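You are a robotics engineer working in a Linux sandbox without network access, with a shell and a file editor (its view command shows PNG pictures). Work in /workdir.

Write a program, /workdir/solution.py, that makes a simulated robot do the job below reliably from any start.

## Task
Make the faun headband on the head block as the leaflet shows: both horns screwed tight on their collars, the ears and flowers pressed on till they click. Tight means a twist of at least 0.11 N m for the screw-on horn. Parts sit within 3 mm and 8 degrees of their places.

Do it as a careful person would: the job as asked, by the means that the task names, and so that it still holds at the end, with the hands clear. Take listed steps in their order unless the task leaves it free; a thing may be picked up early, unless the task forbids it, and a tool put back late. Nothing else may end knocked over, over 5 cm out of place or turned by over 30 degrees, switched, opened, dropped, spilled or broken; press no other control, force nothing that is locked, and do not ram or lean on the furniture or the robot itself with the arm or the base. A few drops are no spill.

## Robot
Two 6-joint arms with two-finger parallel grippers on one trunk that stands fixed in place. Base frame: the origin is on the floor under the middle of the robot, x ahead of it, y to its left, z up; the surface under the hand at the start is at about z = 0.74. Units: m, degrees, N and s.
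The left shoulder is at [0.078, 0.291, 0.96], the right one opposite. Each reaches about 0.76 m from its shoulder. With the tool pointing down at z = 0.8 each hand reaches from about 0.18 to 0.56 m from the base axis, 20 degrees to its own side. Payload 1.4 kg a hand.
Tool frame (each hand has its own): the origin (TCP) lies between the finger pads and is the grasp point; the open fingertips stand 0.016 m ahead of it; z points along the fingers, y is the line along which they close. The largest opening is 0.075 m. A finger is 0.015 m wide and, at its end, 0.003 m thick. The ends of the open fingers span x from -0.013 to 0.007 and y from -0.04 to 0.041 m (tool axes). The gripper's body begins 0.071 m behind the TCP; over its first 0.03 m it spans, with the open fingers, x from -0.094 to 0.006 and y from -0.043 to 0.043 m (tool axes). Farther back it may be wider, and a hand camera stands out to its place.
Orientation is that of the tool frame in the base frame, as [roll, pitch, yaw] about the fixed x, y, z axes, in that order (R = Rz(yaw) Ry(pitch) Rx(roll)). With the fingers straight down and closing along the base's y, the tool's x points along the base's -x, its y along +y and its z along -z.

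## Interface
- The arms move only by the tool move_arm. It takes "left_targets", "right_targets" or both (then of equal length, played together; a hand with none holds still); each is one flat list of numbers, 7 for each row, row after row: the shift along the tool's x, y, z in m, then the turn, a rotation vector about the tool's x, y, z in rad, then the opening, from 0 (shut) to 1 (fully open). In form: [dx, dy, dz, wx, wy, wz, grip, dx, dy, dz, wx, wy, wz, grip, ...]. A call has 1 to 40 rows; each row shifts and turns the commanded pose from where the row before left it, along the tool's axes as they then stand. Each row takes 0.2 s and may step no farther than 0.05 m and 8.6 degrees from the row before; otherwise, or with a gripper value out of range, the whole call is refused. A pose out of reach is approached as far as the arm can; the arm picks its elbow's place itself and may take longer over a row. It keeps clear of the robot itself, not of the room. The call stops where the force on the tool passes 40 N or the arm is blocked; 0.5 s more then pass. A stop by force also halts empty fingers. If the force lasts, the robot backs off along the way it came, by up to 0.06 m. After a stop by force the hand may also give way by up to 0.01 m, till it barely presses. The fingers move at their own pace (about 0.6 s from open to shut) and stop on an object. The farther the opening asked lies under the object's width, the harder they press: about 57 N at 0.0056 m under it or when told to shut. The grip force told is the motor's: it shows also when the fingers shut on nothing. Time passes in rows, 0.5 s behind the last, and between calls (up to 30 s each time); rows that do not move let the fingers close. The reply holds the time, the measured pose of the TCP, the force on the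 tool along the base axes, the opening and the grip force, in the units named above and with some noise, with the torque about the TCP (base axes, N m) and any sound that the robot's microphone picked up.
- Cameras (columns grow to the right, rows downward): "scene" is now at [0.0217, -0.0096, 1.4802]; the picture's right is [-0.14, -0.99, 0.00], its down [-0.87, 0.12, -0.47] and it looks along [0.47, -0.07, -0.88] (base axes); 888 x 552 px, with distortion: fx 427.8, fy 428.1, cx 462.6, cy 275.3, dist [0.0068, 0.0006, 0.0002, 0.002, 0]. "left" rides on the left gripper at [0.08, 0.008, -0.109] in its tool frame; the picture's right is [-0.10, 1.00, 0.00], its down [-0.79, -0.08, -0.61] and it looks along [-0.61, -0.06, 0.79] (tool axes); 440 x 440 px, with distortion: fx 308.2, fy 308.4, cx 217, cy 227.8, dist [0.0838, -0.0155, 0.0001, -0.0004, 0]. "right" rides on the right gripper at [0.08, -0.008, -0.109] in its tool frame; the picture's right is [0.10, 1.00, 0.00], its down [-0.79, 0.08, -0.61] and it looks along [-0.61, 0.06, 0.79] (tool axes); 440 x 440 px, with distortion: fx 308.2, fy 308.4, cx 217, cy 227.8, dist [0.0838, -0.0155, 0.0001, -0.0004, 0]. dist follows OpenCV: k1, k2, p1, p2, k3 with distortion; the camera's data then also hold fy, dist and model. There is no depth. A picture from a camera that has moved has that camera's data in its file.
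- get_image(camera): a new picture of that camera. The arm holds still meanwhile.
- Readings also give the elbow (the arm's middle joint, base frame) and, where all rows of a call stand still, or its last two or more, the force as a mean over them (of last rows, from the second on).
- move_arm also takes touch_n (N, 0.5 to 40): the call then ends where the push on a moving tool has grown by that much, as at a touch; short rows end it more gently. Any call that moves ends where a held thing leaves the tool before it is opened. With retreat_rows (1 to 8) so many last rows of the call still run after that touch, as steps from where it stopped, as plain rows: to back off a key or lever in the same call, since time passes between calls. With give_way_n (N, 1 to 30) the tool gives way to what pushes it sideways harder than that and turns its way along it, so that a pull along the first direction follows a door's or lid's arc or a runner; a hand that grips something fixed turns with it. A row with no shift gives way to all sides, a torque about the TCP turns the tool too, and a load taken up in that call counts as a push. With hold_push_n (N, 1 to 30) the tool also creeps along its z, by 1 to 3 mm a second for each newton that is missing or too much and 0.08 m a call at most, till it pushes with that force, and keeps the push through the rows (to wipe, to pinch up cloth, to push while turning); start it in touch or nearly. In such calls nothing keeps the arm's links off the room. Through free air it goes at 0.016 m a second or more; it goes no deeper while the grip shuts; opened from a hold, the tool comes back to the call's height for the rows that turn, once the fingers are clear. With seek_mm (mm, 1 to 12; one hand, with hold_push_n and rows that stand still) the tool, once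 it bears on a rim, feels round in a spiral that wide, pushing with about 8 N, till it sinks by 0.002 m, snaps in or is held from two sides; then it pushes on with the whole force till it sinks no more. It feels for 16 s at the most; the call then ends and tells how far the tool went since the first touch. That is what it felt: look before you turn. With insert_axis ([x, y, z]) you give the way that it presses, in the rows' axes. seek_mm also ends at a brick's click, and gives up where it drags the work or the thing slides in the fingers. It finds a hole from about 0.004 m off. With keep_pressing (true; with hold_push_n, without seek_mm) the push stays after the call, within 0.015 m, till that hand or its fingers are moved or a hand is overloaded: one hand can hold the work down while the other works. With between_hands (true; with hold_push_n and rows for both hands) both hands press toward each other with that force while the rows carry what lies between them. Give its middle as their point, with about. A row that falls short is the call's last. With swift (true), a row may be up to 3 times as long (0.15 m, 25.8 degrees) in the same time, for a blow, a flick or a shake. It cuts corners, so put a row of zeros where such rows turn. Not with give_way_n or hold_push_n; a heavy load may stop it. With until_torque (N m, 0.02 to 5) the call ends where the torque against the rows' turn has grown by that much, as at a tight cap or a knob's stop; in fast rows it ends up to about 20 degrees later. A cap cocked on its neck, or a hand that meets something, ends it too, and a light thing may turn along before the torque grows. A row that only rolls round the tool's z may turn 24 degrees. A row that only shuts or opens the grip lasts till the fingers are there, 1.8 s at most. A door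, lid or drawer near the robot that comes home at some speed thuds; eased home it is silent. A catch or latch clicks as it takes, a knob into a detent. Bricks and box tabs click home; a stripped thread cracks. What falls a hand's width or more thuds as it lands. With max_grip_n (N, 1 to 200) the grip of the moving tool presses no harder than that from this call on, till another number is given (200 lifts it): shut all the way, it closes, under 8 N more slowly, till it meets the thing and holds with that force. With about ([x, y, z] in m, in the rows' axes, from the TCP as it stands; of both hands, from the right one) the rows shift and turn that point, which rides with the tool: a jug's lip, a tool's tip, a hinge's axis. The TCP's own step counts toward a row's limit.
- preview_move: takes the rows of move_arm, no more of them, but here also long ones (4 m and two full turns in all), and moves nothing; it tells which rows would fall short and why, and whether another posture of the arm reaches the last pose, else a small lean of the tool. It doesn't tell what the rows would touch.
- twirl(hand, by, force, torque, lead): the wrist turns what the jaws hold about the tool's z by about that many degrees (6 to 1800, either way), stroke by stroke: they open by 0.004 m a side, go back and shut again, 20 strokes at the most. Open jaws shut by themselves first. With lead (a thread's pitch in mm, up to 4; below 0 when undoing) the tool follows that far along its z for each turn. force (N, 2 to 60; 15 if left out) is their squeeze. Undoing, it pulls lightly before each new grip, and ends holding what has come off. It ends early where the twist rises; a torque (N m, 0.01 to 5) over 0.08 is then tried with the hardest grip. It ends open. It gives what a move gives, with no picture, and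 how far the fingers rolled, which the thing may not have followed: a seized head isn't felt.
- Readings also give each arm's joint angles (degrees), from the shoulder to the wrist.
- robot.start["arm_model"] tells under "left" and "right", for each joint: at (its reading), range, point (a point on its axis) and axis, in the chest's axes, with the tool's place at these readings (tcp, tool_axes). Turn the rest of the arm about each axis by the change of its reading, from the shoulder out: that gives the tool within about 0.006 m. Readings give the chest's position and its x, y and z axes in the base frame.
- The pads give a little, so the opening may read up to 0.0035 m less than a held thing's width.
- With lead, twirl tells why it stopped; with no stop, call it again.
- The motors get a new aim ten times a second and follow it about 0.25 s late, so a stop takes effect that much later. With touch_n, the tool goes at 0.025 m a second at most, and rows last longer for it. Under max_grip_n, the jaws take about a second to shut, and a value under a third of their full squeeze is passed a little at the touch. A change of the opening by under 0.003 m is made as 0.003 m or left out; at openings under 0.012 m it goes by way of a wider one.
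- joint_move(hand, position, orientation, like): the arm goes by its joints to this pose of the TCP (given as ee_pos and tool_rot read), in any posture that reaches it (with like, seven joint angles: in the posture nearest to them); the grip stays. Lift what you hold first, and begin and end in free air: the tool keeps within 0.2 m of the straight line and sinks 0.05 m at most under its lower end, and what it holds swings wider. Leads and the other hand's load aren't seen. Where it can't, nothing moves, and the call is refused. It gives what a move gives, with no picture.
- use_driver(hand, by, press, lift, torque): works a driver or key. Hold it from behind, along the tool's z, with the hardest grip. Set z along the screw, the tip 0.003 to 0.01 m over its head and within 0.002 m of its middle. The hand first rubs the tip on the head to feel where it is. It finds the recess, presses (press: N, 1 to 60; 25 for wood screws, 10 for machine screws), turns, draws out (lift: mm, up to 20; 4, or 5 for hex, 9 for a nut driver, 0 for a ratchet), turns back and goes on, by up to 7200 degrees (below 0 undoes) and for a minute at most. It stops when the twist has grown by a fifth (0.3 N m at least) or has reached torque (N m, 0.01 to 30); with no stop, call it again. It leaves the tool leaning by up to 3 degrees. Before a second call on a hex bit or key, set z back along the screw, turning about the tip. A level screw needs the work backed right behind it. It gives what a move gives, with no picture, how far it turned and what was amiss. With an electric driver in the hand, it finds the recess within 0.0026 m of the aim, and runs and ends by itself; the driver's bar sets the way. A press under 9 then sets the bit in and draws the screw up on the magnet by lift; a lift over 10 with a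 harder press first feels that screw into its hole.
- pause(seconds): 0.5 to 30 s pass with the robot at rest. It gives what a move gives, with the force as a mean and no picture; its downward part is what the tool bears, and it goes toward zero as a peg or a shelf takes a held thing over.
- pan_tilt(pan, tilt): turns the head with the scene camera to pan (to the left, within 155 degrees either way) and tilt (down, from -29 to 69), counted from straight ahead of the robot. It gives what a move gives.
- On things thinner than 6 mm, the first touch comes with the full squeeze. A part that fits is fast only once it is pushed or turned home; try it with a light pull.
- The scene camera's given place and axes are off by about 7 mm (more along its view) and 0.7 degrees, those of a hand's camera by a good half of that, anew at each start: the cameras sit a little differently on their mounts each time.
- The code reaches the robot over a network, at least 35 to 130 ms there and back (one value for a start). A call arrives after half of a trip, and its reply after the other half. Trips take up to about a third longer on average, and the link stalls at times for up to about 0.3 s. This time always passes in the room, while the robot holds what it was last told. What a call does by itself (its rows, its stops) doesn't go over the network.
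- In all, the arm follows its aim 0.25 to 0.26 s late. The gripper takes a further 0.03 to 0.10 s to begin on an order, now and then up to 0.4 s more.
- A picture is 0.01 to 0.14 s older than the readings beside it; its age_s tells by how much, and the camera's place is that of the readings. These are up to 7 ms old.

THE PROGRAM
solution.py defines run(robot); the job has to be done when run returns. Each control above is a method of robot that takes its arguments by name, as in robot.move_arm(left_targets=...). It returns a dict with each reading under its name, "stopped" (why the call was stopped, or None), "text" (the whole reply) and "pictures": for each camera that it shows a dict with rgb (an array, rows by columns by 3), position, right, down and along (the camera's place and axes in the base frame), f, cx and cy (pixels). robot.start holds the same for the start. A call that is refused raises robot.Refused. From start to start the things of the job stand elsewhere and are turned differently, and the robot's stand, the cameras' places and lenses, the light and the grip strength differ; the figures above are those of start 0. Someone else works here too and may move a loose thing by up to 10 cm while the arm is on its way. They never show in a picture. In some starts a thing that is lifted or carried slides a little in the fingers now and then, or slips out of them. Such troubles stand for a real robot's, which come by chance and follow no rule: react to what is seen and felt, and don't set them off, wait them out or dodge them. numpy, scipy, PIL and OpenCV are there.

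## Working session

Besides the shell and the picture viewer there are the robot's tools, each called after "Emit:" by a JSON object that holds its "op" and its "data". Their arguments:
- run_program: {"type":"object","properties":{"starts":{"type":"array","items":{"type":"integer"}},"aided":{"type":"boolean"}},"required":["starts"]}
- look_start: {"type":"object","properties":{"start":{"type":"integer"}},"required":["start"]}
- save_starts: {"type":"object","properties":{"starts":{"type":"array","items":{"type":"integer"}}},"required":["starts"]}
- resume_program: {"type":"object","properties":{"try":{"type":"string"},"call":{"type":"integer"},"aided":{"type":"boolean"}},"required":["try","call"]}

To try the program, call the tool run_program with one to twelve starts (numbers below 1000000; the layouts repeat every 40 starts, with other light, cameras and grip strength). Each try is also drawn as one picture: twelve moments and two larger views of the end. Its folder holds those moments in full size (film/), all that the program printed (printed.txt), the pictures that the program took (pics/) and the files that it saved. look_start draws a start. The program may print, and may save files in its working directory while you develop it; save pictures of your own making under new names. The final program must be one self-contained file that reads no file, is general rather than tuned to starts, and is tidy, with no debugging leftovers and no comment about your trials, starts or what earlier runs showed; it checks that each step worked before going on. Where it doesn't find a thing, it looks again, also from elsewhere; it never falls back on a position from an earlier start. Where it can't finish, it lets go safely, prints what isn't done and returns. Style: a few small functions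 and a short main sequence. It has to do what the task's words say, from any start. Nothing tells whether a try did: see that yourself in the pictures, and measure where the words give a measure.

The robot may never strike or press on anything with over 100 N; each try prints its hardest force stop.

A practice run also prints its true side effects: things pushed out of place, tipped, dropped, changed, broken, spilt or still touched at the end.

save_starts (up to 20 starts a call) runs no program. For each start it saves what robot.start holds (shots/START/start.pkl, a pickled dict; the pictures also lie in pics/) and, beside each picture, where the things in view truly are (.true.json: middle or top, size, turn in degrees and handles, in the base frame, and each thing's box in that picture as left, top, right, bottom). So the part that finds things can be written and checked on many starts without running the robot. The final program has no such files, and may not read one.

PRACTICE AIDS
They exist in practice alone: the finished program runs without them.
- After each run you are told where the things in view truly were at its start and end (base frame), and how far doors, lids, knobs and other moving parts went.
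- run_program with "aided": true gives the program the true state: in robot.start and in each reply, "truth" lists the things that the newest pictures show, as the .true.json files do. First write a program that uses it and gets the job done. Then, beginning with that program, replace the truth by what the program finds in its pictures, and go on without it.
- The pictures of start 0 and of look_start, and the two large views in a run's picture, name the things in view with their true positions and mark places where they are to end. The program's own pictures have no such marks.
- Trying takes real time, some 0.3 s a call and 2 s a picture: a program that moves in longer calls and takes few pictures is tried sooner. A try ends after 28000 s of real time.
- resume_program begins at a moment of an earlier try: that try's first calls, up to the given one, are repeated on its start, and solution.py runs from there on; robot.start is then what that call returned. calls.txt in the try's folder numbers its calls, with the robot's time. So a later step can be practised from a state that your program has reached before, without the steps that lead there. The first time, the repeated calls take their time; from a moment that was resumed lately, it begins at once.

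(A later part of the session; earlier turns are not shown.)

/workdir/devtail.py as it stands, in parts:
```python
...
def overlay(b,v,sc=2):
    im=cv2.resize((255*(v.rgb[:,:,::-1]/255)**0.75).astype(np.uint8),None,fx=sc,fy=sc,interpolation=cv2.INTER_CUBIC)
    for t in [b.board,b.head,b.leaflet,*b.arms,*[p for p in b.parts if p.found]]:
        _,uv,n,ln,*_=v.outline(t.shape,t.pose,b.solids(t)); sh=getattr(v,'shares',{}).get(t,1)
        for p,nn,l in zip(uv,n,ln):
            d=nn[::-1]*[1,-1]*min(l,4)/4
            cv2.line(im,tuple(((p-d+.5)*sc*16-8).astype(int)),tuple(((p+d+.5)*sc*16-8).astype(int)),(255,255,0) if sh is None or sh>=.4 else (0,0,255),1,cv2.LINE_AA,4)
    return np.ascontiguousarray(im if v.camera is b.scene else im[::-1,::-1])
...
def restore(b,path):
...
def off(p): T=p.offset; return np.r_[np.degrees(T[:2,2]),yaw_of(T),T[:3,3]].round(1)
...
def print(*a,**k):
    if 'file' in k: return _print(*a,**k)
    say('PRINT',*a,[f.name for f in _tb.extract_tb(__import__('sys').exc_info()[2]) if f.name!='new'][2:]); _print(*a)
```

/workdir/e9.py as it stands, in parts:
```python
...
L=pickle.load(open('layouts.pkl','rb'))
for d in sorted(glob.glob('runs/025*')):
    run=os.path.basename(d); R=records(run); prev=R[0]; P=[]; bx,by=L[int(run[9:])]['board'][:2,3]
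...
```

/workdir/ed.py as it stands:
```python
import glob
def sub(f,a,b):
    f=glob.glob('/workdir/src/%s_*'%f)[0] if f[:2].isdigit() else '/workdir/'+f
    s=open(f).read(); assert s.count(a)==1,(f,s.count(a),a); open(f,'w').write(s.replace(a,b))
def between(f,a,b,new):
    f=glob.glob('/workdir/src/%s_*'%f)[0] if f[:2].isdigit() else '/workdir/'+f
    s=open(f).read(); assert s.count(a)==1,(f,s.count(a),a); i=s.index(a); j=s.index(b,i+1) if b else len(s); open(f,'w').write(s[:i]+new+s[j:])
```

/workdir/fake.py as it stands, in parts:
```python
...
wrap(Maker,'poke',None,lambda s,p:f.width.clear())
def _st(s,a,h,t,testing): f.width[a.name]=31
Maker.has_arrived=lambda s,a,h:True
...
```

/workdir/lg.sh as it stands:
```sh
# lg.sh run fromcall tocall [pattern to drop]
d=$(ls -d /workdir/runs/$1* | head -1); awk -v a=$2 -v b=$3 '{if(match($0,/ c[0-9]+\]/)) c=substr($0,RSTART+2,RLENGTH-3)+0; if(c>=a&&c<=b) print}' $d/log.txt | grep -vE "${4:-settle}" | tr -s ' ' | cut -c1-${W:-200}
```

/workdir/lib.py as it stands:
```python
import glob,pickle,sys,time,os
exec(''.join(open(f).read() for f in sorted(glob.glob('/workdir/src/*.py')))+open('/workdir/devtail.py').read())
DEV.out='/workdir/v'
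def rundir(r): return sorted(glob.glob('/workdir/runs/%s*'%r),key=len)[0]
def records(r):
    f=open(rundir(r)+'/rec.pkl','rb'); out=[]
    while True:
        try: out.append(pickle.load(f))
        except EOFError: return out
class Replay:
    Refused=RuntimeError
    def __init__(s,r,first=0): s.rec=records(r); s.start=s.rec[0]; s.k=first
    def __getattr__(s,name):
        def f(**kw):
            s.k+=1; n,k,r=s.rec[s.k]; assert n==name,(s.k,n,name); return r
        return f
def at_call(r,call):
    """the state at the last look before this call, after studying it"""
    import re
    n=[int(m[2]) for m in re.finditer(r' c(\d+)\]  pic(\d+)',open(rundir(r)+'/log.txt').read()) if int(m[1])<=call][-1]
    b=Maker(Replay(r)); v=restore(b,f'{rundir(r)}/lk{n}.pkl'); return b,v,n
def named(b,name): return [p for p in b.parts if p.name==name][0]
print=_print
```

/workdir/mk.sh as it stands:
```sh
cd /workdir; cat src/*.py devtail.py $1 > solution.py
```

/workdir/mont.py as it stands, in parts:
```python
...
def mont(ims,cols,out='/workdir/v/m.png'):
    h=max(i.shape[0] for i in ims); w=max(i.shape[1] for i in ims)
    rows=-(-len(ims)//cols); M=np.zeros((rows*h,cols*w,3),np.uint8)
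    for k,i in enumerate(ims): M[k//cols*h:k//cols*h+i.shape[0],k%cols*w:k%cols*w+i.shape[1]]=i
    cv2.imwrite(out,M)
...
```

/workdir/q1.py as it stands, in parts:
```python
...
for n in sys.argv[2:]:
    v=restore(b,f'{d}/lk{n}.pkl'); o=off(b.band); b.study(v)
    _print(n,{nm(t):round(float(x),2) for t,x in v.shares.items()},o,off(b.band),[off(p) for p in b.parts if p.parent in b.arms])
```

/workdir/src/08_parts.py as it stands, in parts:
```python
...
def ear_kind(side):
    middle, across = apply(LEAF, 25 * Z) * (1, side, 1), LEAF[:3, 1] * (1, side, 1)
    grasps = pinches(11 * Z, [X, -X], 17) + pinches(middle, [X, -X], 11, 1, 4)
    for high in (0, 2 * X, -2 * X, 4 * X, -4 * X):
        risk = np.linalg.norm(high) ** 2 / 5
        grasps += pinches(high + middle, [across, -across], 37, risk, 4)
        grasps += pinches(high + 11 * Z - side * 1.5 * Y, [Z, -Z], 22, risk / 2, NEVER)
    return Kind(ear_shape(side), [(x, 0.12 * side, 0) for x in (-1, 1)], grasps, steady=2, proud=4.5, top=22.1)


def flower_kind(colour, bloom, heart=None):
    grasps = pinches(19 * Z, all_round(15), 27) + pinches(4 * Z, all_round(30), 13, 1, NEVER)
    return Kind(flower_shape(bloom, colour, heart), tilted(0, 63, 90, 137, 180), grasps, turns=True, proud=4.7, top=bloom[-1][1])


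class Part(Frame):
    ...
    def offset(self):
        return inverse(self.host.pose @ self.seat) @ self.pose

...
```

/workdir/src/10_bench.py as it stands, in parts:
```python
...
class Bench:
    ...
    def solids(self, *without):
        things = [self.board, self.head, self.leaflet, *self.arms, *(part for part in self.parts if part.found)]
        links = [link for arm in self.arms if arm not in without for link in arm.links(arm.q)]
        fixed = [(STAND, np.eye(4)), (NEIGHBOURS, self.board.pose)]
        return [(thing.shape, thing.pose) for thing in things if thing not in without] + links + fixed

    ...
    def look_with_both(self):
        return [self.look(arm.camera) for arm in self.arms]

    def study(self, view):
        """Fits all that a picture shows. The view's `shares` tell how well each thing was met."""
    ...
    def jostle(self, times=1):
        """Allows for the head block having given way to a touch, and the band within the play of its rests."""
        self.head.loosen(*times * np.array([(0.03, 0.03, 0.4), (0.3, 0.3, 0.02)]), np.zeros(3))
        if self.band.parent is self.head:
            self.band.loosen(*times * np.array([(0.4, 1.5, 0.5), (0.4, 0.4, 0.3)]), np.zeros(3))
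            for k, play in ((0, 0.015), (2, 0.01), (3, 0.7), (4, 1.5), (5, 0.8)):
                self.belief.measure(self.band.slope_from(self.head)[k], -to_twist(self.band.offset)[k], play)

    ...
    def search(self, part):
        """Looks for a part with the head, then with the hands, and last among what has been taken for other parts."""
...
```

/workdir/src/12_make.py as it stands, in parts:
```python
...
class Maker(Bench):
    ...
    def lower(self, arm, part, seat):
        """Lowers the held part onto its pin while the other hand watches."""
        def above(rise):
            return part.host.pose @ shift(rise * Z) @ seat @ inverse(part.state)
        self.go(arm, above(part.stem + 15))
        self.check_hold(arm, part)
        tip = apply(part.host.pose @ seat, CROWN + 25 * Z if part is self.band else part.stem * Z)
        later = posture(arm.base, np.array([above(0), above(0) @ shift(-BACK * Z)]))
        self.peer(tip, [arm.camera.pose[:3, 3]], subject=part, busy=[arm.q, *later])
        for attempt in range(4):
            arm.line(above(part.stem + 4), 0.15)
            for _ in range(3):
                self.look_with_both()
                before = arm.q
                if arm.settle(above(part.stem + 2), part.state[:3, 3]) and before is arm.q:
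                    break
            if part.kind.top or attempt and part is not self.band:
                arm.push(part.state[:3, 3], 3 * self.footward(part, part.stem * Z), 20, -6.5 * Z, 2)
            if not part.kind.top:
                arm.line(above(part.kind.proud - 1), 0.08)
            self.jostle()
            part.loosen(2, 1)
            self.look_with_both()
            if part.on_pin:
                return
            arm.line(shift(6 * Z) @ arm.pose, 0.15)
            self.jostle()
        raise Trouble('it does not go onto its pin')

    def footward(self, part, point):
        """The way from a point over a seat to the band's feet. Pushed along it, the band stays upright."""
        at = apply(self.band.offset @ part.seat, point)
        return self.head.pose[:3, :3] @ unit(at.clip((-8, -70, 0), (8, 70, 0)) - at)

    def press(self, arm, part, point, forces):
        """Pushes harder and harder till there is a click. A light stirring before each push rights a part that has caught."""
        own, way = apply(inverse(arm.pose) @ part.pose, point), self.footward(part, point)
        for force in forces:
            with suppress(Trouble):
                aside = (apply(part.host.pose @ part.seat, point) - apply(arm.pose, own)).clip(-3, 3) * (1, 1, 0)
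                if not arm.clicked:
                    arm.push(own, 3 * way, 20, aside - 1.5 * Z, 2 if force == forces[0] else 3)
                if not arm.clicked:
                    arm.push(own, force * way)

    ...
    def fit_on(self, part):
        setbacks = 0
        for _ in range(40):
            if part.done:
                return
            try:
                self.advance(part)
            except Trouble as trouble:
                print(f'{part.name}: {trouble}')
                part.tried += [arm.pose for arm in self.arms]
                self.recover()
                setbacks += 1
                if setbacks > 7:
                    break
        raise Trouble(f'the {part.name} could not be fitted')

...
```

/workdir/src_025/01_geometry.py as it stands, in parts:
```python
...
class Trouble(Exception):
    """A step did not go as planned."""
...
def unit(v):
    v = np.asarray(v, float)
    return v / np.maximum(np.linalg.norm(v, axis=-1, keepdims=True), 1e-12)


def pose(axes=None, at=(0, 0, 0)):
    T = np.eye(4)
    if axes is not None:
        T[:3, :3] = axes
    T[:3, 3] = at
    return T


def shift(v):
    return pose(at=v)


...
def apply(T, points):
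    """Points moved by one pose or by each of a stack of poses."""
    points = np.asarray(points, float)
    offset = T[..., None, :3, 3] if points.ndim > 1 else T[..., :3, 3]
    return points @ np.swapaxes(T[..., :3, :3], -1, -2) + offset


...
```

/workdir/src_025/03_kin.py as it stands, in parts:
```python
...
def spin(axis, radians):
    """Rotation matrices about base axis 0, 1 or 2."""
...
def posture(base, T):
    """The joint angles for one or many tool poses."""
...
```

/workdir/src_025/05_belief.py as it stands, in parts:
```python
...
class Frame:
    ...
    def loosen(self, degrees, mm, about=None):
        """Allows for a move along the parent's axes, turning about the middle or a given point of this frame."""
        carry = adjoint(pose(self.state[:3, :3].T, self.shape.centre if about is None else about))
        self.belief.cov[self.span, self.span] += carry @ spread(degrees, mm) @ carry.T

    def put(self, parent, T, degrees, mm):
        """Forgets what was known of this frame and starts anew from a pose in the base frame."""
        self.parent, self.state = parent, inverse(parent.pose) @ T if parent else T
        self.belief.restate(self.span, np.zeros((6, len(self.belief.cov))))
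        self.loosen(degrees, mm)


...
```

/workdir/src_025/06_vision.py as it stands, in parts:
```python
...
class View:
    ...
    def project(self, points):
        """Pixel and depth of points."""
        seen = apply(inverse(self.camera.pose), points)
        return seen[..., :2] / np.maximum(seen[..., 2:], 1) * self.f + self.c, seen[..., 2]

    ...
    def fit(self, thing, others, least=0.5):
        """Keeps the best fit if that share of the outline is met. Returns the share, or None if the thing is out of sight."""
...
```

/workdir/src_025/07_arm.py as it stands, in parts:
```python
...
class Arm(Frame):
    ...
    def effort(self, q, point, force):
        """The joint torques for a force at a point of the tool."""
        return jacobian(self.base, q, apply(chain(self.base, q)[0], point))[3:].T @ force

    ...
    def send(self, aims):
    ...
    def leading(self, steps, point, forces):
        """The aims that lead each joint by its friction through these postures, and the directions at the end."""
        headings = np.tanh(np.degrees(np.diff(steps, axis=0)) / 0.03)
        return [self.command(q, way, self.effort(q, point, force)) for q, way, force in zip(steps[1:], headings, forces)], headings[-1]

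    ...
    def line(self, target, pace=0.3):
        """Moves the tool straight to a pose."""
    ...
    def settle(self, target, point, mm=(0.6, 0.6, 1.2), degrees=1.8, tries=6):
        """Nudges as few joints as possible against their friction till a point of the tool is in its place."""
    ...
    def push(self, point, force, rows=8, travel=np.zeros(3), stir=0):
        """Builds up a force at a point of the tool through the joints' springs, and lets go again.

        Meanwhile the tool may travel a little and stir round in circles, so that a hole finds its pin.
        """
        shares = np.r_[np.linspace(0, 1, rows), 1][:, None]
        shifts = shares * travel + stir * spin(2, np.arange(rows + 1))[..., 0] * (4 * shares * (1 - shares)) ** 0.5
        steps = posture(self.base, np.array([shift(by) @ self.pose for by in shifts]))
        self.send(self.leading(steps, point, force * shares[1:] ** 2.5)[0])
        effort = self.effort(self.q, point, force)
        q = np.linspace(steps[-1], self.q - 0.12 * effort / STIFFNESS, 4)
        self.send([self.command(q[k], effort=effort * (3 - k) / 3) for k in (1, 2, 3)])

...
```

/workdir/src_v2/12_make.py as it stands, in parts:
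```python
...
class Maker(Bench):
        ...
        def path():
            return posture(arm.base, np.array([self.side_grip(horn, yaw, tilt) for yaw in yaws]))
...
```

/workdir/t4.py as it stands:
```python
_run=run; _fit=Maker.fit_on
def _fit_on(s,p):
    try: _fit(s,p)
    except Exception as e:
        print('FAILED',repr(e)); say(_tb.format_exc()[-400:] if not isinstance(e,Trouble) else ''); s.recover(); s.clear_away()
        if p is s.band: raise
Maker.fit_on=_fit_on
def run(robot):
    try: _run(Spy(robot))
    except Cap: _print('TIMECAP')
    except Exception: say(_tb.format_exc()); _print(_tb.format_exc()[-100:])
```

```bash
cd /workdir && grep -h "PRINT" runs/025_start*/log.txt | sed 's/^[^]]*\] PRINT //; s/left //; s/right //' | cut -c1-100 | sort | uniq -c | sort -rn | head -20; grep -n "does not go" runs/025_start[36]/log.txt | cut -c1-100; W=130 sh lg.sh 025_start6 1360 1450 "settle| pic| force \[|fingers|PLAN" | head -50
```

```text
     26 horn: it does not get tight ['screw']
     16 daisy: it is not where it was ['inspect']
      9 daisy: it does not go onto its pin ['carry', 'set_on', 'lower']
      9 The faun headband is made. []
      7 sunflower: the fingers missed it ['grab', 'pinch']
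      7 pink rose: it is nowhere to be seen ['search']
      5 ear: it is not where it was ['grab', 'pinch']
      4 horn: no hand reaches it ['grab', 'first_grasp', 'touch']
      3 horn: it is not where it was ['inspect']
      3 ear: the fingers missed it ['grab', 'pinch']
      2 sunflower: it is not where it was ['grab', 'pinch']
      2 sunflower: it does not go onto its pin ['carry', 'set_on', 'lower']
      2 ear: the fingers missed it ['carry', 'grab', 'pinch']
      2 daisy: the arm was stopped in row 11 (right hand): the arm was blocked; the commanded pose is now th
      2 FAILED Trouble('the daisy could not be fitted') []
      1 red rose: it is not where it was ['inspect']
      1 pink rose: it is not where it was ['inspect']
      1 horn: the right arm was stopped in row 7 (right hand): the held thing the tool; the commanded pose i
      1 horn: the right arm was stopped in row 10 (right hand): the held thing the tool; the commanded pose 
      1 horn: the left arm was stopped in row 7 (left hand): the held thing left the tool; the commanded pos
runs/025_start3/log.txt:901:[2961.8 c1341] PRINT right daisy: it does not go onto its pin ['carry', 
runs/025_start6/log.txt:833:[2816.8 c1165] PRINT right daisy: it does not go onto its pin ['carry', 
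runs/025_start6/log.txt:897:[2923.4 c1230] PRINT right daisy: it does not go onto its pin ['carry', 
runs/025_start6/log.txt:973:[3079.4 c1325] PRINT right daisy: it does not go onto its pin ['carry', 
runs/025_start6/log.txt:1112:[3315.3 c1450] PRINT right daisy: it does not go onto its pin ['carry',
[3155.2 c1361] off [ 0. -0.1 179.9 0.5 -0.1 10.5]
[3162.7 c1363] pushed [ 0.87 -0.03 -2.87] [ 1.25 -0.67 -5.44] [-0.2 -0.2 -0. ] 
[3162.7 c1365] off [ 0.5 -0.6 -179.2 1.3 -1.3 5.3]
[3162.7 c1365] LOWER right daisy None [ 0.5 -0.6 -179.2 1.3 -1.3 5.3] band [ 0.3 -0.1 0.2 -0.1 0.5 0. ] head [-0.1 0. 0.3]
[3167.9 c1367] pushed [ 3.98 -0.13 -13.42] [ 0.38 -0.14 0.02] [ 0. -0. -0.1] 
[3171.2 c1369] pushed [ 6.26 -0.21 -21.09] [ 0.52 -0.24 0.17] [-0.4 0.1 -0. ] 
[3173.7 c1370] TEXT move_arm stopped in row 8 (right hand): the force on the tool passed its limit at 52 N (the readings are from 
[3175.2 c1372] PRINT right daisy: the right arm was stopped in row 8 (right hand): the force on the tool passed its limit at 52 N 
[3215.0 c1382] off [ -3.9 -2.6 -136.6 2.2 1.5 12.9]
[3225.3 c1390] off [ -1.3 -1.2 -135.7 0.2 -0.7 10.3]
[3230.0 c1394] off [ -0.3 -2.3 -134.2 -0.6 0.9 10. ]
[3240.3 c1398] pushed [ 0.87 -0.03 -2.87] [-0.31 2.74 -7.36] [ 0.4 -0.1 0.3] 
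[3240.3 c1400] off [ -0.8 -2. -133.3 -0.8 4.1 1.1]
[3246.2 c1404] off [ -0.1 1.2 -136. 1.5 -0.8 11.9]
[3249.8 c1407] off [ -1.5 1.6 -136.7 1. -0.6 10.8]
[3254.4 c1411] off [ 0.9 0.6 -136.4 -0.7 0.4 10. ]
[3263.4 c1414] pushed [ 0.86 -0.03 -2.87] [ 2.97 1.05 -2.03] [ 0.2 -1.2 -0.2] 
[3263.4 c1416] off [ -0.8 0.2 -136.8 3.2 1.1 8.6]
[3269.0 c1420] off [ -1.5 -0.5 -135. 1.9 0.4 11.8]
[3272.6 c1423] off [ 1.4 -0.4 -134.2 -1. 0.7 9.5]
[3277.3 c1427] off [ -1.7 0.2 -134.4 1. -0.4 10.7]
[3287.8 c1431] pushed [ 0.86 -0.03 -2.87] [ 1.77 -1.31 -1.19] [-0.3 -1. -0.2] 
[3287.8 c1433] off [ -2.1 0.5 -136.8 1.5 -1.6 8.8]
[3293.8 c1437] off [ 1.3 -1.4 -133.8 0.4 0.8 13.3]
[3297.4 c1440] off [ 2. -1.2 -133.3 -0. -0. 9.4]
[3303.4 c1445] off [ 0.1 -0.7 -135.5 0.5 -0.2 9.7]
[3311.2 c1447] pushed [ 0.86 -0.03 -2.87] [ 3.08 -1.95 -1.43] [-0.2 -1.1 -0.4] 
[3311.2 c1449] off [ -2.2 -0.5 -134.4 3.6 -1.5 7.5]
[3315.3 c1450] PRINT right daisy: it does not go onto its pin ['carry', 'set_on', 'lower']
```

```bash
cd /workdir && cat > e10.py <<'E'
import glob,re,sys,numpy as np
np.set_printoptions(precision=1,suppress=True,linewidth=200)
def v(s): return np.array(s.split(),float)
rows=[]
for d in sorted(glob.glob('runs/%s'%sys.argv[1])):
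    L=open(d+'/log.txt').read().splitlines(); out=[]; name=''
    for i,l in enumerate(L):
        if m:=re.search(r'PLAN (.*?) (left|right) w(\d+) \[(.*?)\] seat',l): name=m[1]; arm=m[2]; z=v(m[4])
        if (m:=re.search(r'pushed \[(.*?)\] \[(.*?)\] \[(.*?)\]',l)) and np.linalg.norm(v(m[1]))<4:
            nxt=[x for x in L[i+1:i+6] if ' off ' in x or 'pushed' in x]
            if not nxt or 'pushed' in nxt[0]: continue
            pre=[x for x in L[i-12:i] if ' off ' in x][-1]; a,b=(v(re.search(r'off \[(.*?)\]',x)[1]) for x in(pre,nxt[0]))
            ok=any('LOWER' in x for x in L[i+1:i+7]); c=re.search(r' c(\d+)\]',l)[1]
            if not out or out[-1][0]!=name: out.append([name,arm[0],z[2],'',c])
            out[-1][3]+='+' if ok else 'o' if b[5]>6 else 's'; rows.append((name,ok,a,b,v(m[2])))
    print(d[14:],*[f"{''.join(w[0] for w in n.split())}({a}{-z:.1f}){s}" for n,a,z,s,c in out])
for k in('rose','daisy','sunfl','ear','horn','collar'):
    R=[r for r in rows if k in r[0]]
    if R: print(k,len(R),np.mean([r[1] for r in R]).round(2),'fail after',np.mean([r[3][3:] for r in R if not r[1]] or [0],0),np.std([r[3][3:] for r in R if not r[1]] or [0],0),'ok after',np.mean([r[3][3:] for r in R if r[1]],0),np.std([r[3][3:] for r in R if r[1]],0))
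E
python e10.py '025*'
```

```text
Traceback (most recent call last):
  File "/workdir/e10.py", line 8, in <module>
    if m:=re.search(r'PLAN (.*?) (left|right) w(\d+) \[(.*?)\] seat',l): name=m[1]; arm=m[2]; z=v(m[4])
                                                                                                ~^^^^^^
  File "/workdir/e10.py", line 3, in v
    def v(s): return np.array(s.split(),float)
                     ~~~~~~~~^^^^^^^^^^^^^^^^^
ValueError: could not convert string to float: '-0.67]'
```

```bash
cd /workdir && python - <<'E'
from ed import *
sub('e10.py',r"r'PLAN (.*?) (left|right) w(\d+) \[(.*?)\] seat'",r"r'PLAN ([a-z ]*?) (left|right) w(\d+) \[([^]]*)\] seat'")
E
python e10.py '025*'
```

```text
0 rc(r1.0)+ lh(l0.7)+ le(r0.0)+ re(l0.0)+ lpr(l0.7)+ ld(r0.7)o+ rd(l0.6)+ s(l0.7)+ rr(r0.7)+
1 le(l0.5)+ re(r0.4)+ lpr(l0.7)+ rpr(l0.7)o+ ld(l1.0)+ rd(l0.6)sos+ s(l0.8)+ rr(l0.7)+
10 le(l0.5)+ re(r0.5)+ lpr(l0.7)+ rpr(r0.7)+ ld(l0.9)o+ rd(l0.9)+ s(l0.8)+ rr(r0.9)+
12 le(l0.3)+ re(r0.5)+ lpr(l0.7)+ rpr(r0.9)+ ld(l0.6)+ rd(l0.7)+ s(r0.8)+ rr(r0.7)s+
13 le(l0.4)+ re(l-0.0)+ lpr(l0.7)+ rpr(r0.9)+ ld(l0.6)+ rd(r0.9)o+ s(l0.8)+ rr(l0.5)s+
18 le(r0.0)+ re(l-0.0)+ lpr(l0.8)+ rpr(r0.7)+ ld(l0.7)+ rd(r0.6)so+sss+ s(l0.8)sssssss+
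2 le(l0.2)+ re(r0.4)+ lpr(l0.7)+ rpr(r0.7)+ ld(r0.7)+oosooooo rd(r0.6)ssss
3 lh(r0.6)o+ le(l0.4)+ re(r0.3)+ lpr(r0.7)+ rpr(l0.8)+ ld(l0.9)+ rd(l0.9)oooo+ s(l0.9)o+ rr(r0.7)+
4 rh(r0.5)+ le(r0.0)+ re(r0.4)+ lpr(r0.7)+ rpr(r0.7)+ ld(r0.7)+oooooo+ rd(l0.7)+ s(r0.8)oooo+ rr(l0.7)+
5 re(r0.5)+ lpr(l0.9)+ rpr(l0.9)+ ld(l0.9)+ rd(r0.9)+ s(l0.7)+ rr(l0.7)o+
6 le(l0.5)+ re(r0.4)+ lpr(l0.7)+ rpr(r0.7)+ rd(r0.9)ooosssssssoos+sooo+ ld(l0.9)+ s(l0.7)+ rr(r1.0)+
9 le(l0.4)+ re(r0.4)+ lpr(l0.7)+ rpr(r1.0)+ ld(l0.9)+ rd(l0.6)o+ s(l0.7)+ rr(l0.7)+
rose 37 0.89 fail after [ 4.  -0.4  3.6] [2.1 3.2 3.5] ok after [0.3 0.1 2. ] [0.5 0.5 1.2]
daisy 77 0.34 fail after [ 2.  -6.3  4.6] [ 4.8 20.7  6.6] ok after [ 0.  -0.1  2.1] [0.5 0.5 1.3]
sunfl 23 0.48 fail after [-3.   2.9 -0. ] [2.4 1.8 6.9] ok after [-0.8  0.   1.7] [0.9 0.5 2.2]
ear 23 1.0 fail after 0.0 0.0 ok after [ 0.  -0.1  2.1] [0.5 0.5 0.6]
horn 4 0.75 fail after [1.2 3.5 7.2] [0. 0. 0.] ok after [0.1 0.1 6.5] [0.1 0.1 0.1]
collar 1 1.0 fail after 0.0 0.0 ok after [0.1 0.6 1.1] [0. 0. 0.]
```

```bash
cd /workdir && cat >> e10.py <<'E'
if len(sys.argv)>2:
    for r in rows:
        if sys.argv[2] in r[0]: print(r[0],'+' if r[1] else '-',r[2][[0,1,3,4,5]],r[3][[0,1,3,4,5]],r[4])
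E
python e10.py 025_start3 'right daisy' | grep -E "^right"; python e10.py 025_start4 'left daisy' | grep ^left;  python e10.py 025_start4 'sunfl' | grep ^sunflo; python e10.py 025_start6 'right daisy' | grep ^right
```

```text
right daisy - [ 1.4 -1.3  0.1  0.2 10.6] [-2.  -0.5  0.7  1.2  6.9] [ 0.9  0.2 -4.9]
right daisy - [ 2.4 -1.  -0.2 -0.1 10.6] [-1.3  0.3  4.3  0.3  8.2] [ 4.  -0.2 -3.6]
right daisy - [ 2.5 -1.2 -0.1  0.1 10.6] [-0.5  0.7  4.8  0.1  8. ] [ 4.   0.5 -3.6]
right daisy - [ 0.5 -0.6 -0.2  0.8  9.4] [-2.5  1.3  4.2  0.7  8.1] [ 3.5  0.7 -2.5]
right daisy + [-1.4 -0.4  0.1  0.1 10.8] [ 1.5  0.1 -0.7 -1.   3.4] [ 0.  -0.9 -7.4]
left daisy + [4.1 6.1 1.4 0.3 9.5] [-3.4 -5.7 -0.6 -0.6  3. ] [-1.7 -1.7 -9.5]
left daisy - [-2.9  0.4 -2.7 -0.2  9.8] [-1.8 -1.1  1.4  0.1  9.1] [ 1.8  0.2 -0.3]
left daisy - [-0.4  0.3 -0.1 -0.3 10.9] [-0.7 -0.1  0.3 -0.1  9. ] [ 0.5  0.3 -2.1]
left daisy - [ 0.1 -0.2 -0.   0.4  9.9] [ 0.2 -0.9  1.7  1.3  8.9] [ 0.9  0.7 -1.1]
left daisy - [-0.3  0.5 -0.1 -0.2  9.9] [-0.6  0.5  0.1  0.8  8.9] [ 0.4  0.7 -1.2]
left daisy - [-1.3  0.   1.1  0.  10.4] [-0.7 -0.1  0.8  1.9  8.2] [-1.2  2.4 -2.2]
left daisy - [-2.2  1.2 -0.  -0.1 10.6] [-2.4  0.8  2.3 -2.5  7.6] [ 1.  -1.3 -3. ]
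left daisy + [ 0.9  0.6  0.8 -0.6  9.3] [ 0.7  2.2  0.5 -1.2  2.1] [ 0.6 -1.4 -7.7]
sunflower - [ 4.5  0.8 -0.6  0.6 10.5] [4.1 0.6 0.8 0.8 8.1] [ 0.7  1.4 -3. ]
sunflower - [1.8 0.  0.1 0.4 9.7] [ 1.4 -0.7 -1.8  3.4  8.2] [-0.6  3.1 -1.6]
sunflower - [ 0.6 -0.4  0.6  0.3 10.5] [-0.6 -1.2 -3.1  2.6  7.9] [-0.1  2.2 -2.1]
sunflower - [ 1.2  0.8  0.1  0.7 10. ] [-0.2  1.  -2.8  2.   8.1] [ 0.2  1.5 -1.5]
sunflower + [ 2.2  0.4  3.  -0.2  9.9] [ 0.   0.9 -1.9 -0.1  2.2] [-0.9  0.3 -9.1]
right daisy - [ 1.6 -0.7  0.   0.3  9.1] [ 2.7 -1.  -0.6  0.2  7.8] [ 0.5 -0.6 -1. ]
right daisy - [ 3.2 -1.9 -0.5  0.3 10.4] [-1.7  0.6 -0.7 -1.5  7.5] [-1.3 -0.7 -1.8]
right daisy - [ 1.6 -2.2 -0.8  1.   9.8] [-0.2  2.3  1.7 -3.6  8.6] [ 1.4 -2.4 -0.7]
right daisy - [-0.7  3.2  0.  -1.9 11.9] [ 4.5  0.6 -1.9  3.9  0.6] [-0.2  1.4 -7.9]
right daisy - [-0.3  1.6  0.4 -0.  11.1] [ 2.   2.1  5.5  2.5 -0.7] [  1.4   2.7 -13.2]
right daisy - [ 1.   0.8  0.4  0.1 10.3] [ 3.2 -2.3  4.1  2.9 -1. ] [  0.7   2.6 -12.8]
right daisy - [ 1.4  1.5 -0.4 -0.2 10.4] [ 1.3  0.9 -1.4  4.1 -0.8] [  1.8   3.6 -10.4]
right daisy - [-1.7  0.1  0.5 -0.1 10. ] [-0.  -1.3  1.9  2.9 -0.3] [  0.3   3.1 -10.8]
right daisy - [-2.   0.6  0.5 -0.4  9.2] [ -1.8   1.7 -11.9  -5.6  -6.1] [ -4.   -5.4 -13.5]
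right daisy - [ 1.8  1.  -1.8  0.9  9. ] [ 7.8  0.4  5.7 -0.9  2.5] [ -2.1  -0.8 -11.8]
right daisy - [-1.8 -0.4  0.1 -0.3 10.1] [-5.6 -1.9 -0.1 -0.1  8. ] [4.3 1.  0.1]
right daisy - [-0.3 -0.7 -0.9  1.6  9.3] [-2.6 -0.5  1.4 -1.5 12.7] [ 1.5 -0.  -2. ]
right daisy - [ 1.6  2.2 -0.3 -0.5  8.4] [ 2.   0.7  0.7  3.2 -1.7] [  0.6   2.2 -11.2]
right daisy + [ 0.  -0.1  0.5 -0.1 10.5] [ 0.5 -0.6  1.3 -1.3  5.3] [ 1.2 -0.7 -5.4]
right daisy - [-0.3 -2.3 -0.6  0.9 10. ] [-0.8 -2.  -0.8  4.1  1.1] [-0.3  2.7 -7.4]
right daisy - [ 0.9  0.6 -0.7  0.4 10. ] [-0.8  0.2  3.2  1.1  8.6] [ 3.   1.1 -2. ]
right daisy - [-1.7  0.2  1.  -0.4 10.7] [-2.1  0.5  1.5 -1.6  8.8] [ 1.8 -1.3 -1.2]
right daisy - [ 0.1 -0.7  0.5 -0.2  9.7] [-2.2 -0.5  3.6 -1.5  7.5] [ 3.1 -1.9 -1.4]
right daisy + [ 0.8  0.2  0.   0.3 11. ] [ 1.9 -0.4 -0.3  0.1 -1.6] [ -0.4   0.1 -12.6]
```

```bash
cd /workdir && cat > e11.py <<'E'
from lib import *
import re
from mont import mont
ims=[]
for run,name,k in [a.split(',') for a in sys.argv[1:]]:
    L=open(rundir(run)+'/log.txt').read().splitlines(); nm_=''; found=[]
    for i,l in enumerate(L):
        if m:=re.search(r'PLAN ([a-z ]*?) (left|right) w',l): nm_=m[1]
        if nm_==name and (m:=re.search(r'pushed \[(.*?)\]',l)) and np.linalg.norm(np.array(m[1].split(),float))<4:
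            found.append([int(re.search(r'pic(\d+)',x)[1]) for x in L[i:i+6] if ' pic' in x][:2])
    b=Maker(Replay(run))
    for n in found[int(k)]:
        v=restore(b,f'{rundir(run)}/lk{n}.pkl'); p=named(b,name); restore(b,f'{rundir(run)}/lk{found[int(k)][1]}.pkl')
        v2=restore(b,f'{rundir(run)}/lk{found[int(k)][1]}.pkl'); b.study(v2)
        c=v.project(apply(p.pose,5*Z))[0]; sc=4; im=overlay(b,v,sc)[::-1,::-1]; x,y=np.int32(c*sc).clip(200,1560)
        print(run,name,n,(v.eye-p.pose[:3,3]).round(),off(p)); ims.append(np.ascontiguousarray(im[y-200:y+200,x-200:x+200][::-1,::-1]))
mont(ims,4)
E
export OMP_NUM_THREADS=1; python e11.py 025_start4,sunflower,0 "025_start4,left daisy,2" "025_start6,right daisy,0" "025_start6,right daisy,7" "025_start3,right daisy,0" "025_start0,sunflower,0"
```

```text
025_start4 sunflower 379 [-143.  270.   33.] [  5.4   1.  -14.1   0.1   0.7   8.2]
025_start4 sunflower 380 [-125.  -16.   40.] [  5.4   1.  -14.1   0.1   0.7   8.2]
025_start4 left daisy 288 [-75. 297.  14.] [ -0.7   0.  -43.2   0.4  -0.1   9. ]
025_start4 left daisy 289 [-127.    5.   34.] [ -0.7   0.  -43.2   0.4  -0.1   9. ]
025_start6 right daisy 313 [ 94. 293.  20.] [  -0.5    0.1 -152.1    0.6   -0.2    7.2]
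025_start6 right daisy 314 [-19. -11. 152.] [  -0.5    0.1 -152.1    0.6   -0.2    7.2]
025_start6 right daisy 365 [-87. 424. 158.] [ -0.2  -1.2 179.4   2.    3.   -0.4]
025_start6 right daisy 366 [-39. -28. 147.] [ -0.2  -1.2 179.4   2.    3.   -0.4]
025_start3 right daisy 319 [-116.   69.   73.] [ -2.   -0.4 -75.3   0.7   1.2   6.8]
025_start3 right daisy 320 [-114. -219.   29.] [ -2.   -0.4 -75.3   0.7   1.2   6.8]
025_start0 sunflower 388 [-144.   18.   32.] [ 1.5 -0.9 60.  -1.6 -0.1  1.8]
025_start0 sunflower 389 [-205. -224.   43.] [ 1.5 -0.9 60.  -1.6 -0.1  1.8]
```

View /workdir/v/m.png

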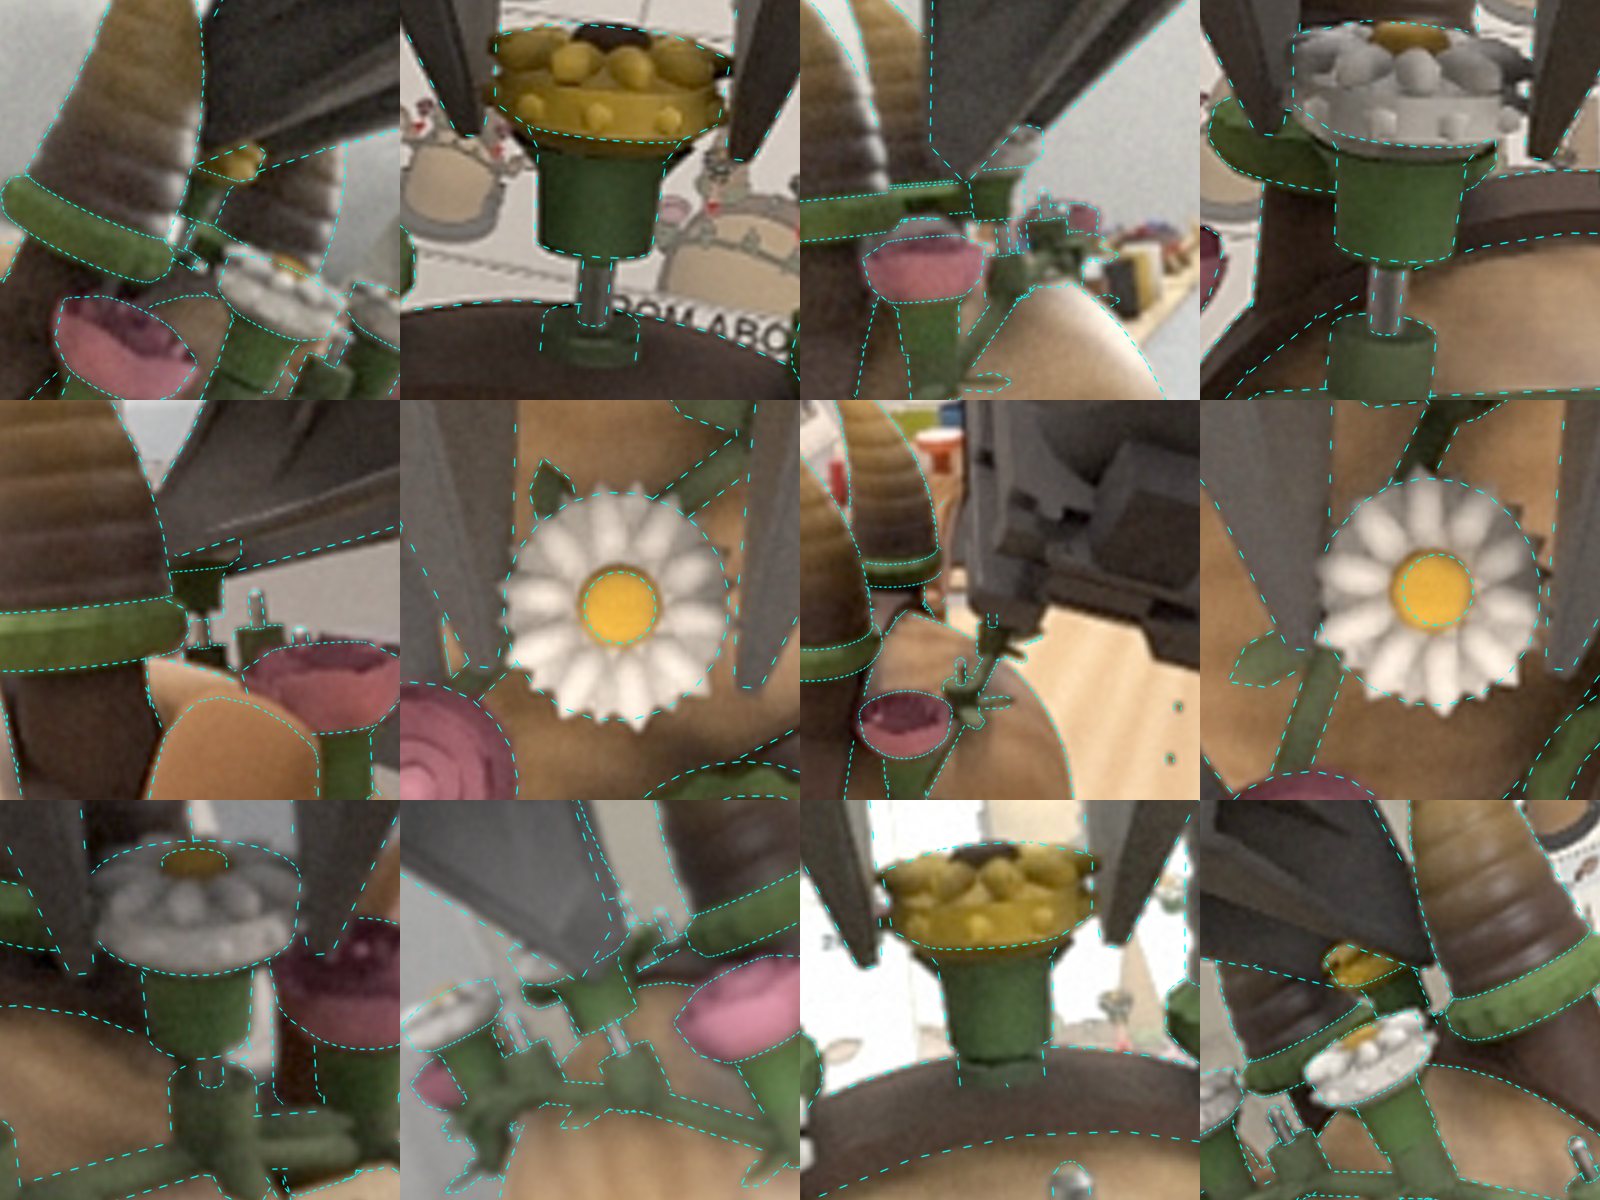

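```bash
cd /workdir && cat > e12.py <<'E'
from lib import *
import re,collections
res=collections.defaultdict(list)
for d in sorted(glob.glob('runs/025*')):
    run=os.path.basename(d); L=open(d+'/log.txt').read().splitlines(); b=Maker(Replay(run))
    for i,l in enumerate(L):
        if (m:=re.search(r'IS_HOME (.*(rose|daisy|sunflower)) True',l)) and any('snap' in x for x in L[i-14:i]):
            for n in [int(re.search(r'pic(\d+)',x)[1]) for x in L[i-2:i] if ' pic' in x]:
                v=restore(b,f'{d}/lk{n}.pkl'); p=named(b,m[1]); ray=p.centre-v.eye
                if np.linalg.norm(ray)>220: continue
                p.found=0; b.study(v); p.found=1; p.put(b.band,b.band.pose@p.seat,2,3); s=v.fit(p,b.solids(p))
                if s and s>.6:
                    o=p.centre-apply(b.band.pose@p.seat,p.shape.centre); u=unit(ray); up=unit(Z-u*u[2]); res[p.noun,bool(u[2]<-.6)].append([o@u,o@up,o@np.cross(u,up),np.linalg.norm(ray),s])
for k,r in sorted(res.items()): print(k,len(r),np.median(r,0),np.std(r,0))
E
export OMP_NUM_THREADS=1; time python e12.py
```

```text
('daisy', False) 17 [ -0.99   0.38  -0.06 167.35   0.74] [0.32 0.46 0.28 3.83 0.05]
('daisy', True) 2 [ -0.72  -0.32   0.12 173.75   0.67] [0.52 0.4  0.09 4.31 0.02]
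('pink rose', False) 18 [ -0.77   0.19  -0.07 166.49   0.85] [0.31 0.14 0.25 5.97 0.04]
('pink rose', True) 5 [ -0.57  -0.09  -0.12 172.44   0.91] [0.36 0.13 0.2  2.01 0.05]
('red rose', False) 11 [ -0.05   0.15   0.   169.77   0.9 ] [0.5  0.2  0.32 9.26 0.04]
('red rose', True) 2 [  0.28   0.08  -0.24 178.65   0.9 ] [ 0.07  0.15  0.02 13.87  0.01]
('sunflower', False) 10 [ -0.24   0.2    0.01 168.95   0.8 ] [0.27 0.26 0.2  5.17 0.05]
real	1m46.731s
user	1m41.357s
sys	0m4.075s
```

```bash
cd /workdir && cat > p26b.py <<'E'
from ed import *
between('07','        Meanwhile the tool may travel','        effort = self.effort(self.q','''        Meanwhile the tool may travel a little and stir along a rosette, so that a hole finds its pin; then the force comes late.
        """
        shares, count = np.r_[np.linspace(0, 1, rows), 1][:, None], np.arange(rows + 1)
        rosette = spin(2, 0.17 * count)[..., 0] * np.sin(0.8 * count)[:, None]
        shifts = shares * travel + stir * rosette * (4 * shares * (1 - shares)) ** 0.5
        steps = posture(self.base, np.array([shift(by) @ self.pose for by in shifts]))
        self.send(self.leading(steps, point, force * shares[1:] ** (6 if stir else 2.5))[0])
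''')
between('12','        for attempt in range(4):','\n    def footward','''        for attempt, aside in enumerate((0, -1.2, 1.2, 0, -2, 2)):
            arm.line(above(part.stem + 4), 0.15)
            for _ in range(3):
                self.look_with_both()
                before = arm.q
                if arm.settle(shift(aside * X) @ above(part.stem + 2), part.state[:3, 3]) and before is arm.q:
                    break
            if part.kind.top or attempt and part is not self.band:
                arm.push(part.state[:3, 3], 3 * self.footward(part, part.stem * Z), 56, -6.5 * Z, 2.3)
            if not part.kind.top:
                arm.line(above(part.kind.proud - 1), 0.08)
            if self.has_gone_on(part):
                return
            if part.kind.top and part.offset[2, 3] < part.stem - 1 and np.linalg.norm(part.offset[:2, 3]) < 6.5:
                arm.push(part.state[:3, 3], 3 * self.footward(part, part.stem * Z), 20, -np.r_[part.offset[:2, 3], 2], 1.5)
                if self.has_gone_on(part):
                    return
            arm.line(shift(6 * Z) @ arm.pose, 0.15)
            self.jostle()
        raise Trouble('it does not go onto its pin')

    def has_gone_on(self, part):
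        self.jostle()
        part.loosen(2, 1)
        self.look_with_both()
        return part.on_pin
''')
sub('08','proud=4.5','proud=2'); sub('08','proud=4.7','proud=2')
sub('12','if setbacks > 7:','if setbacks > 11:'); sub('12','for _ in range(40):','for _ in range(50):')
sub('12','arm.push(own, 3 * way, 20, aside - 1.5 * Z, 2 if force == forces[0] else 3)','arm.push(own, 3 * way, 20, aside - 3 * Z, 2 if force == forces[0] else 3)')
E
python p26b.py; export OMP_NUM_THREADS=1; (python fake.py 13 0 6 > v/f1.txt 2>&1 &); python fake.py 7 7 12 2>&1 | tail -5; sleep 100; tail -5 v/f1.txt; grep -B3 -A1 "sunflower: the fingers missed" runs/025_start*/log.txt | grep -E "PRINT|fingers" | cut -c1-120 | head
```

```text
pin85 pin101 dai96 dai96 sun93 red89 | 7 t 597 looks 96 cpu 32
  File "<string>", line 1976, in fit_on
  File "<string>", line 1946, in advance
  File "<string>", line 1898, in screw
  File "<string>", line 2046, in new
TypeError: _st() missing 1 required positional argument: 'testing'
runs/025_start18/log.txt-[4046.4 c1716]   fingers right (0, 30) -> 0.0 0.7
runs/025_start18/log.txt:[4049.4 c1718] PRINT sunflower: the fingers missed it ['grab', 'pinch']
runs/025_start18/log.txt-[4073.5 c1729]   fingers right (0, 30) -> 0.0 41.6
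runs/025_start18/log.txt:[4076.5 c1731] PRINT sunflower: the fingers missed it ['grab', 'pinch']
runs/025_start18/log.txt-[4111.8 c1739]   fingers right (0, 30) -> 0.0 0.0
runs/025_start18/log.txt:[4114.8 c1741] PRINT sunflower: the fingers missed it ['grab', 'pinch']
runs/025_start18/log.txt-[4147.6 c1748]   fingers right (0, 30) -> 0.4 0.1
runs/025_start18/log.txt:[4151.0 c1750] PRINT sunflower: the fingers missed it ['grab', 'pinch']
runs/025_start18/log.txt-[4184.6 c1758]   fingers right (0, 30) -> 0.0 41.3
runs/025_start18/log.txt:[4187.6 c1760] PRINT sunflower: the fingers missed it ['grab', 'pinch']
```

```bash
cd /workdir && sed -i 's/def _st(s,a,h,t,testing)/def _st(s,a,h,t,testing=0)/' fake.py; export OMP_NUM_THREADS=1; python fake.py 13 3 5 2>&1 | tail -5; sh mk.sh t4.py; cp -r src src_026
```

```text
hor264 hor271 ear153 | 13 t 688 looks 80 cpu 148
```

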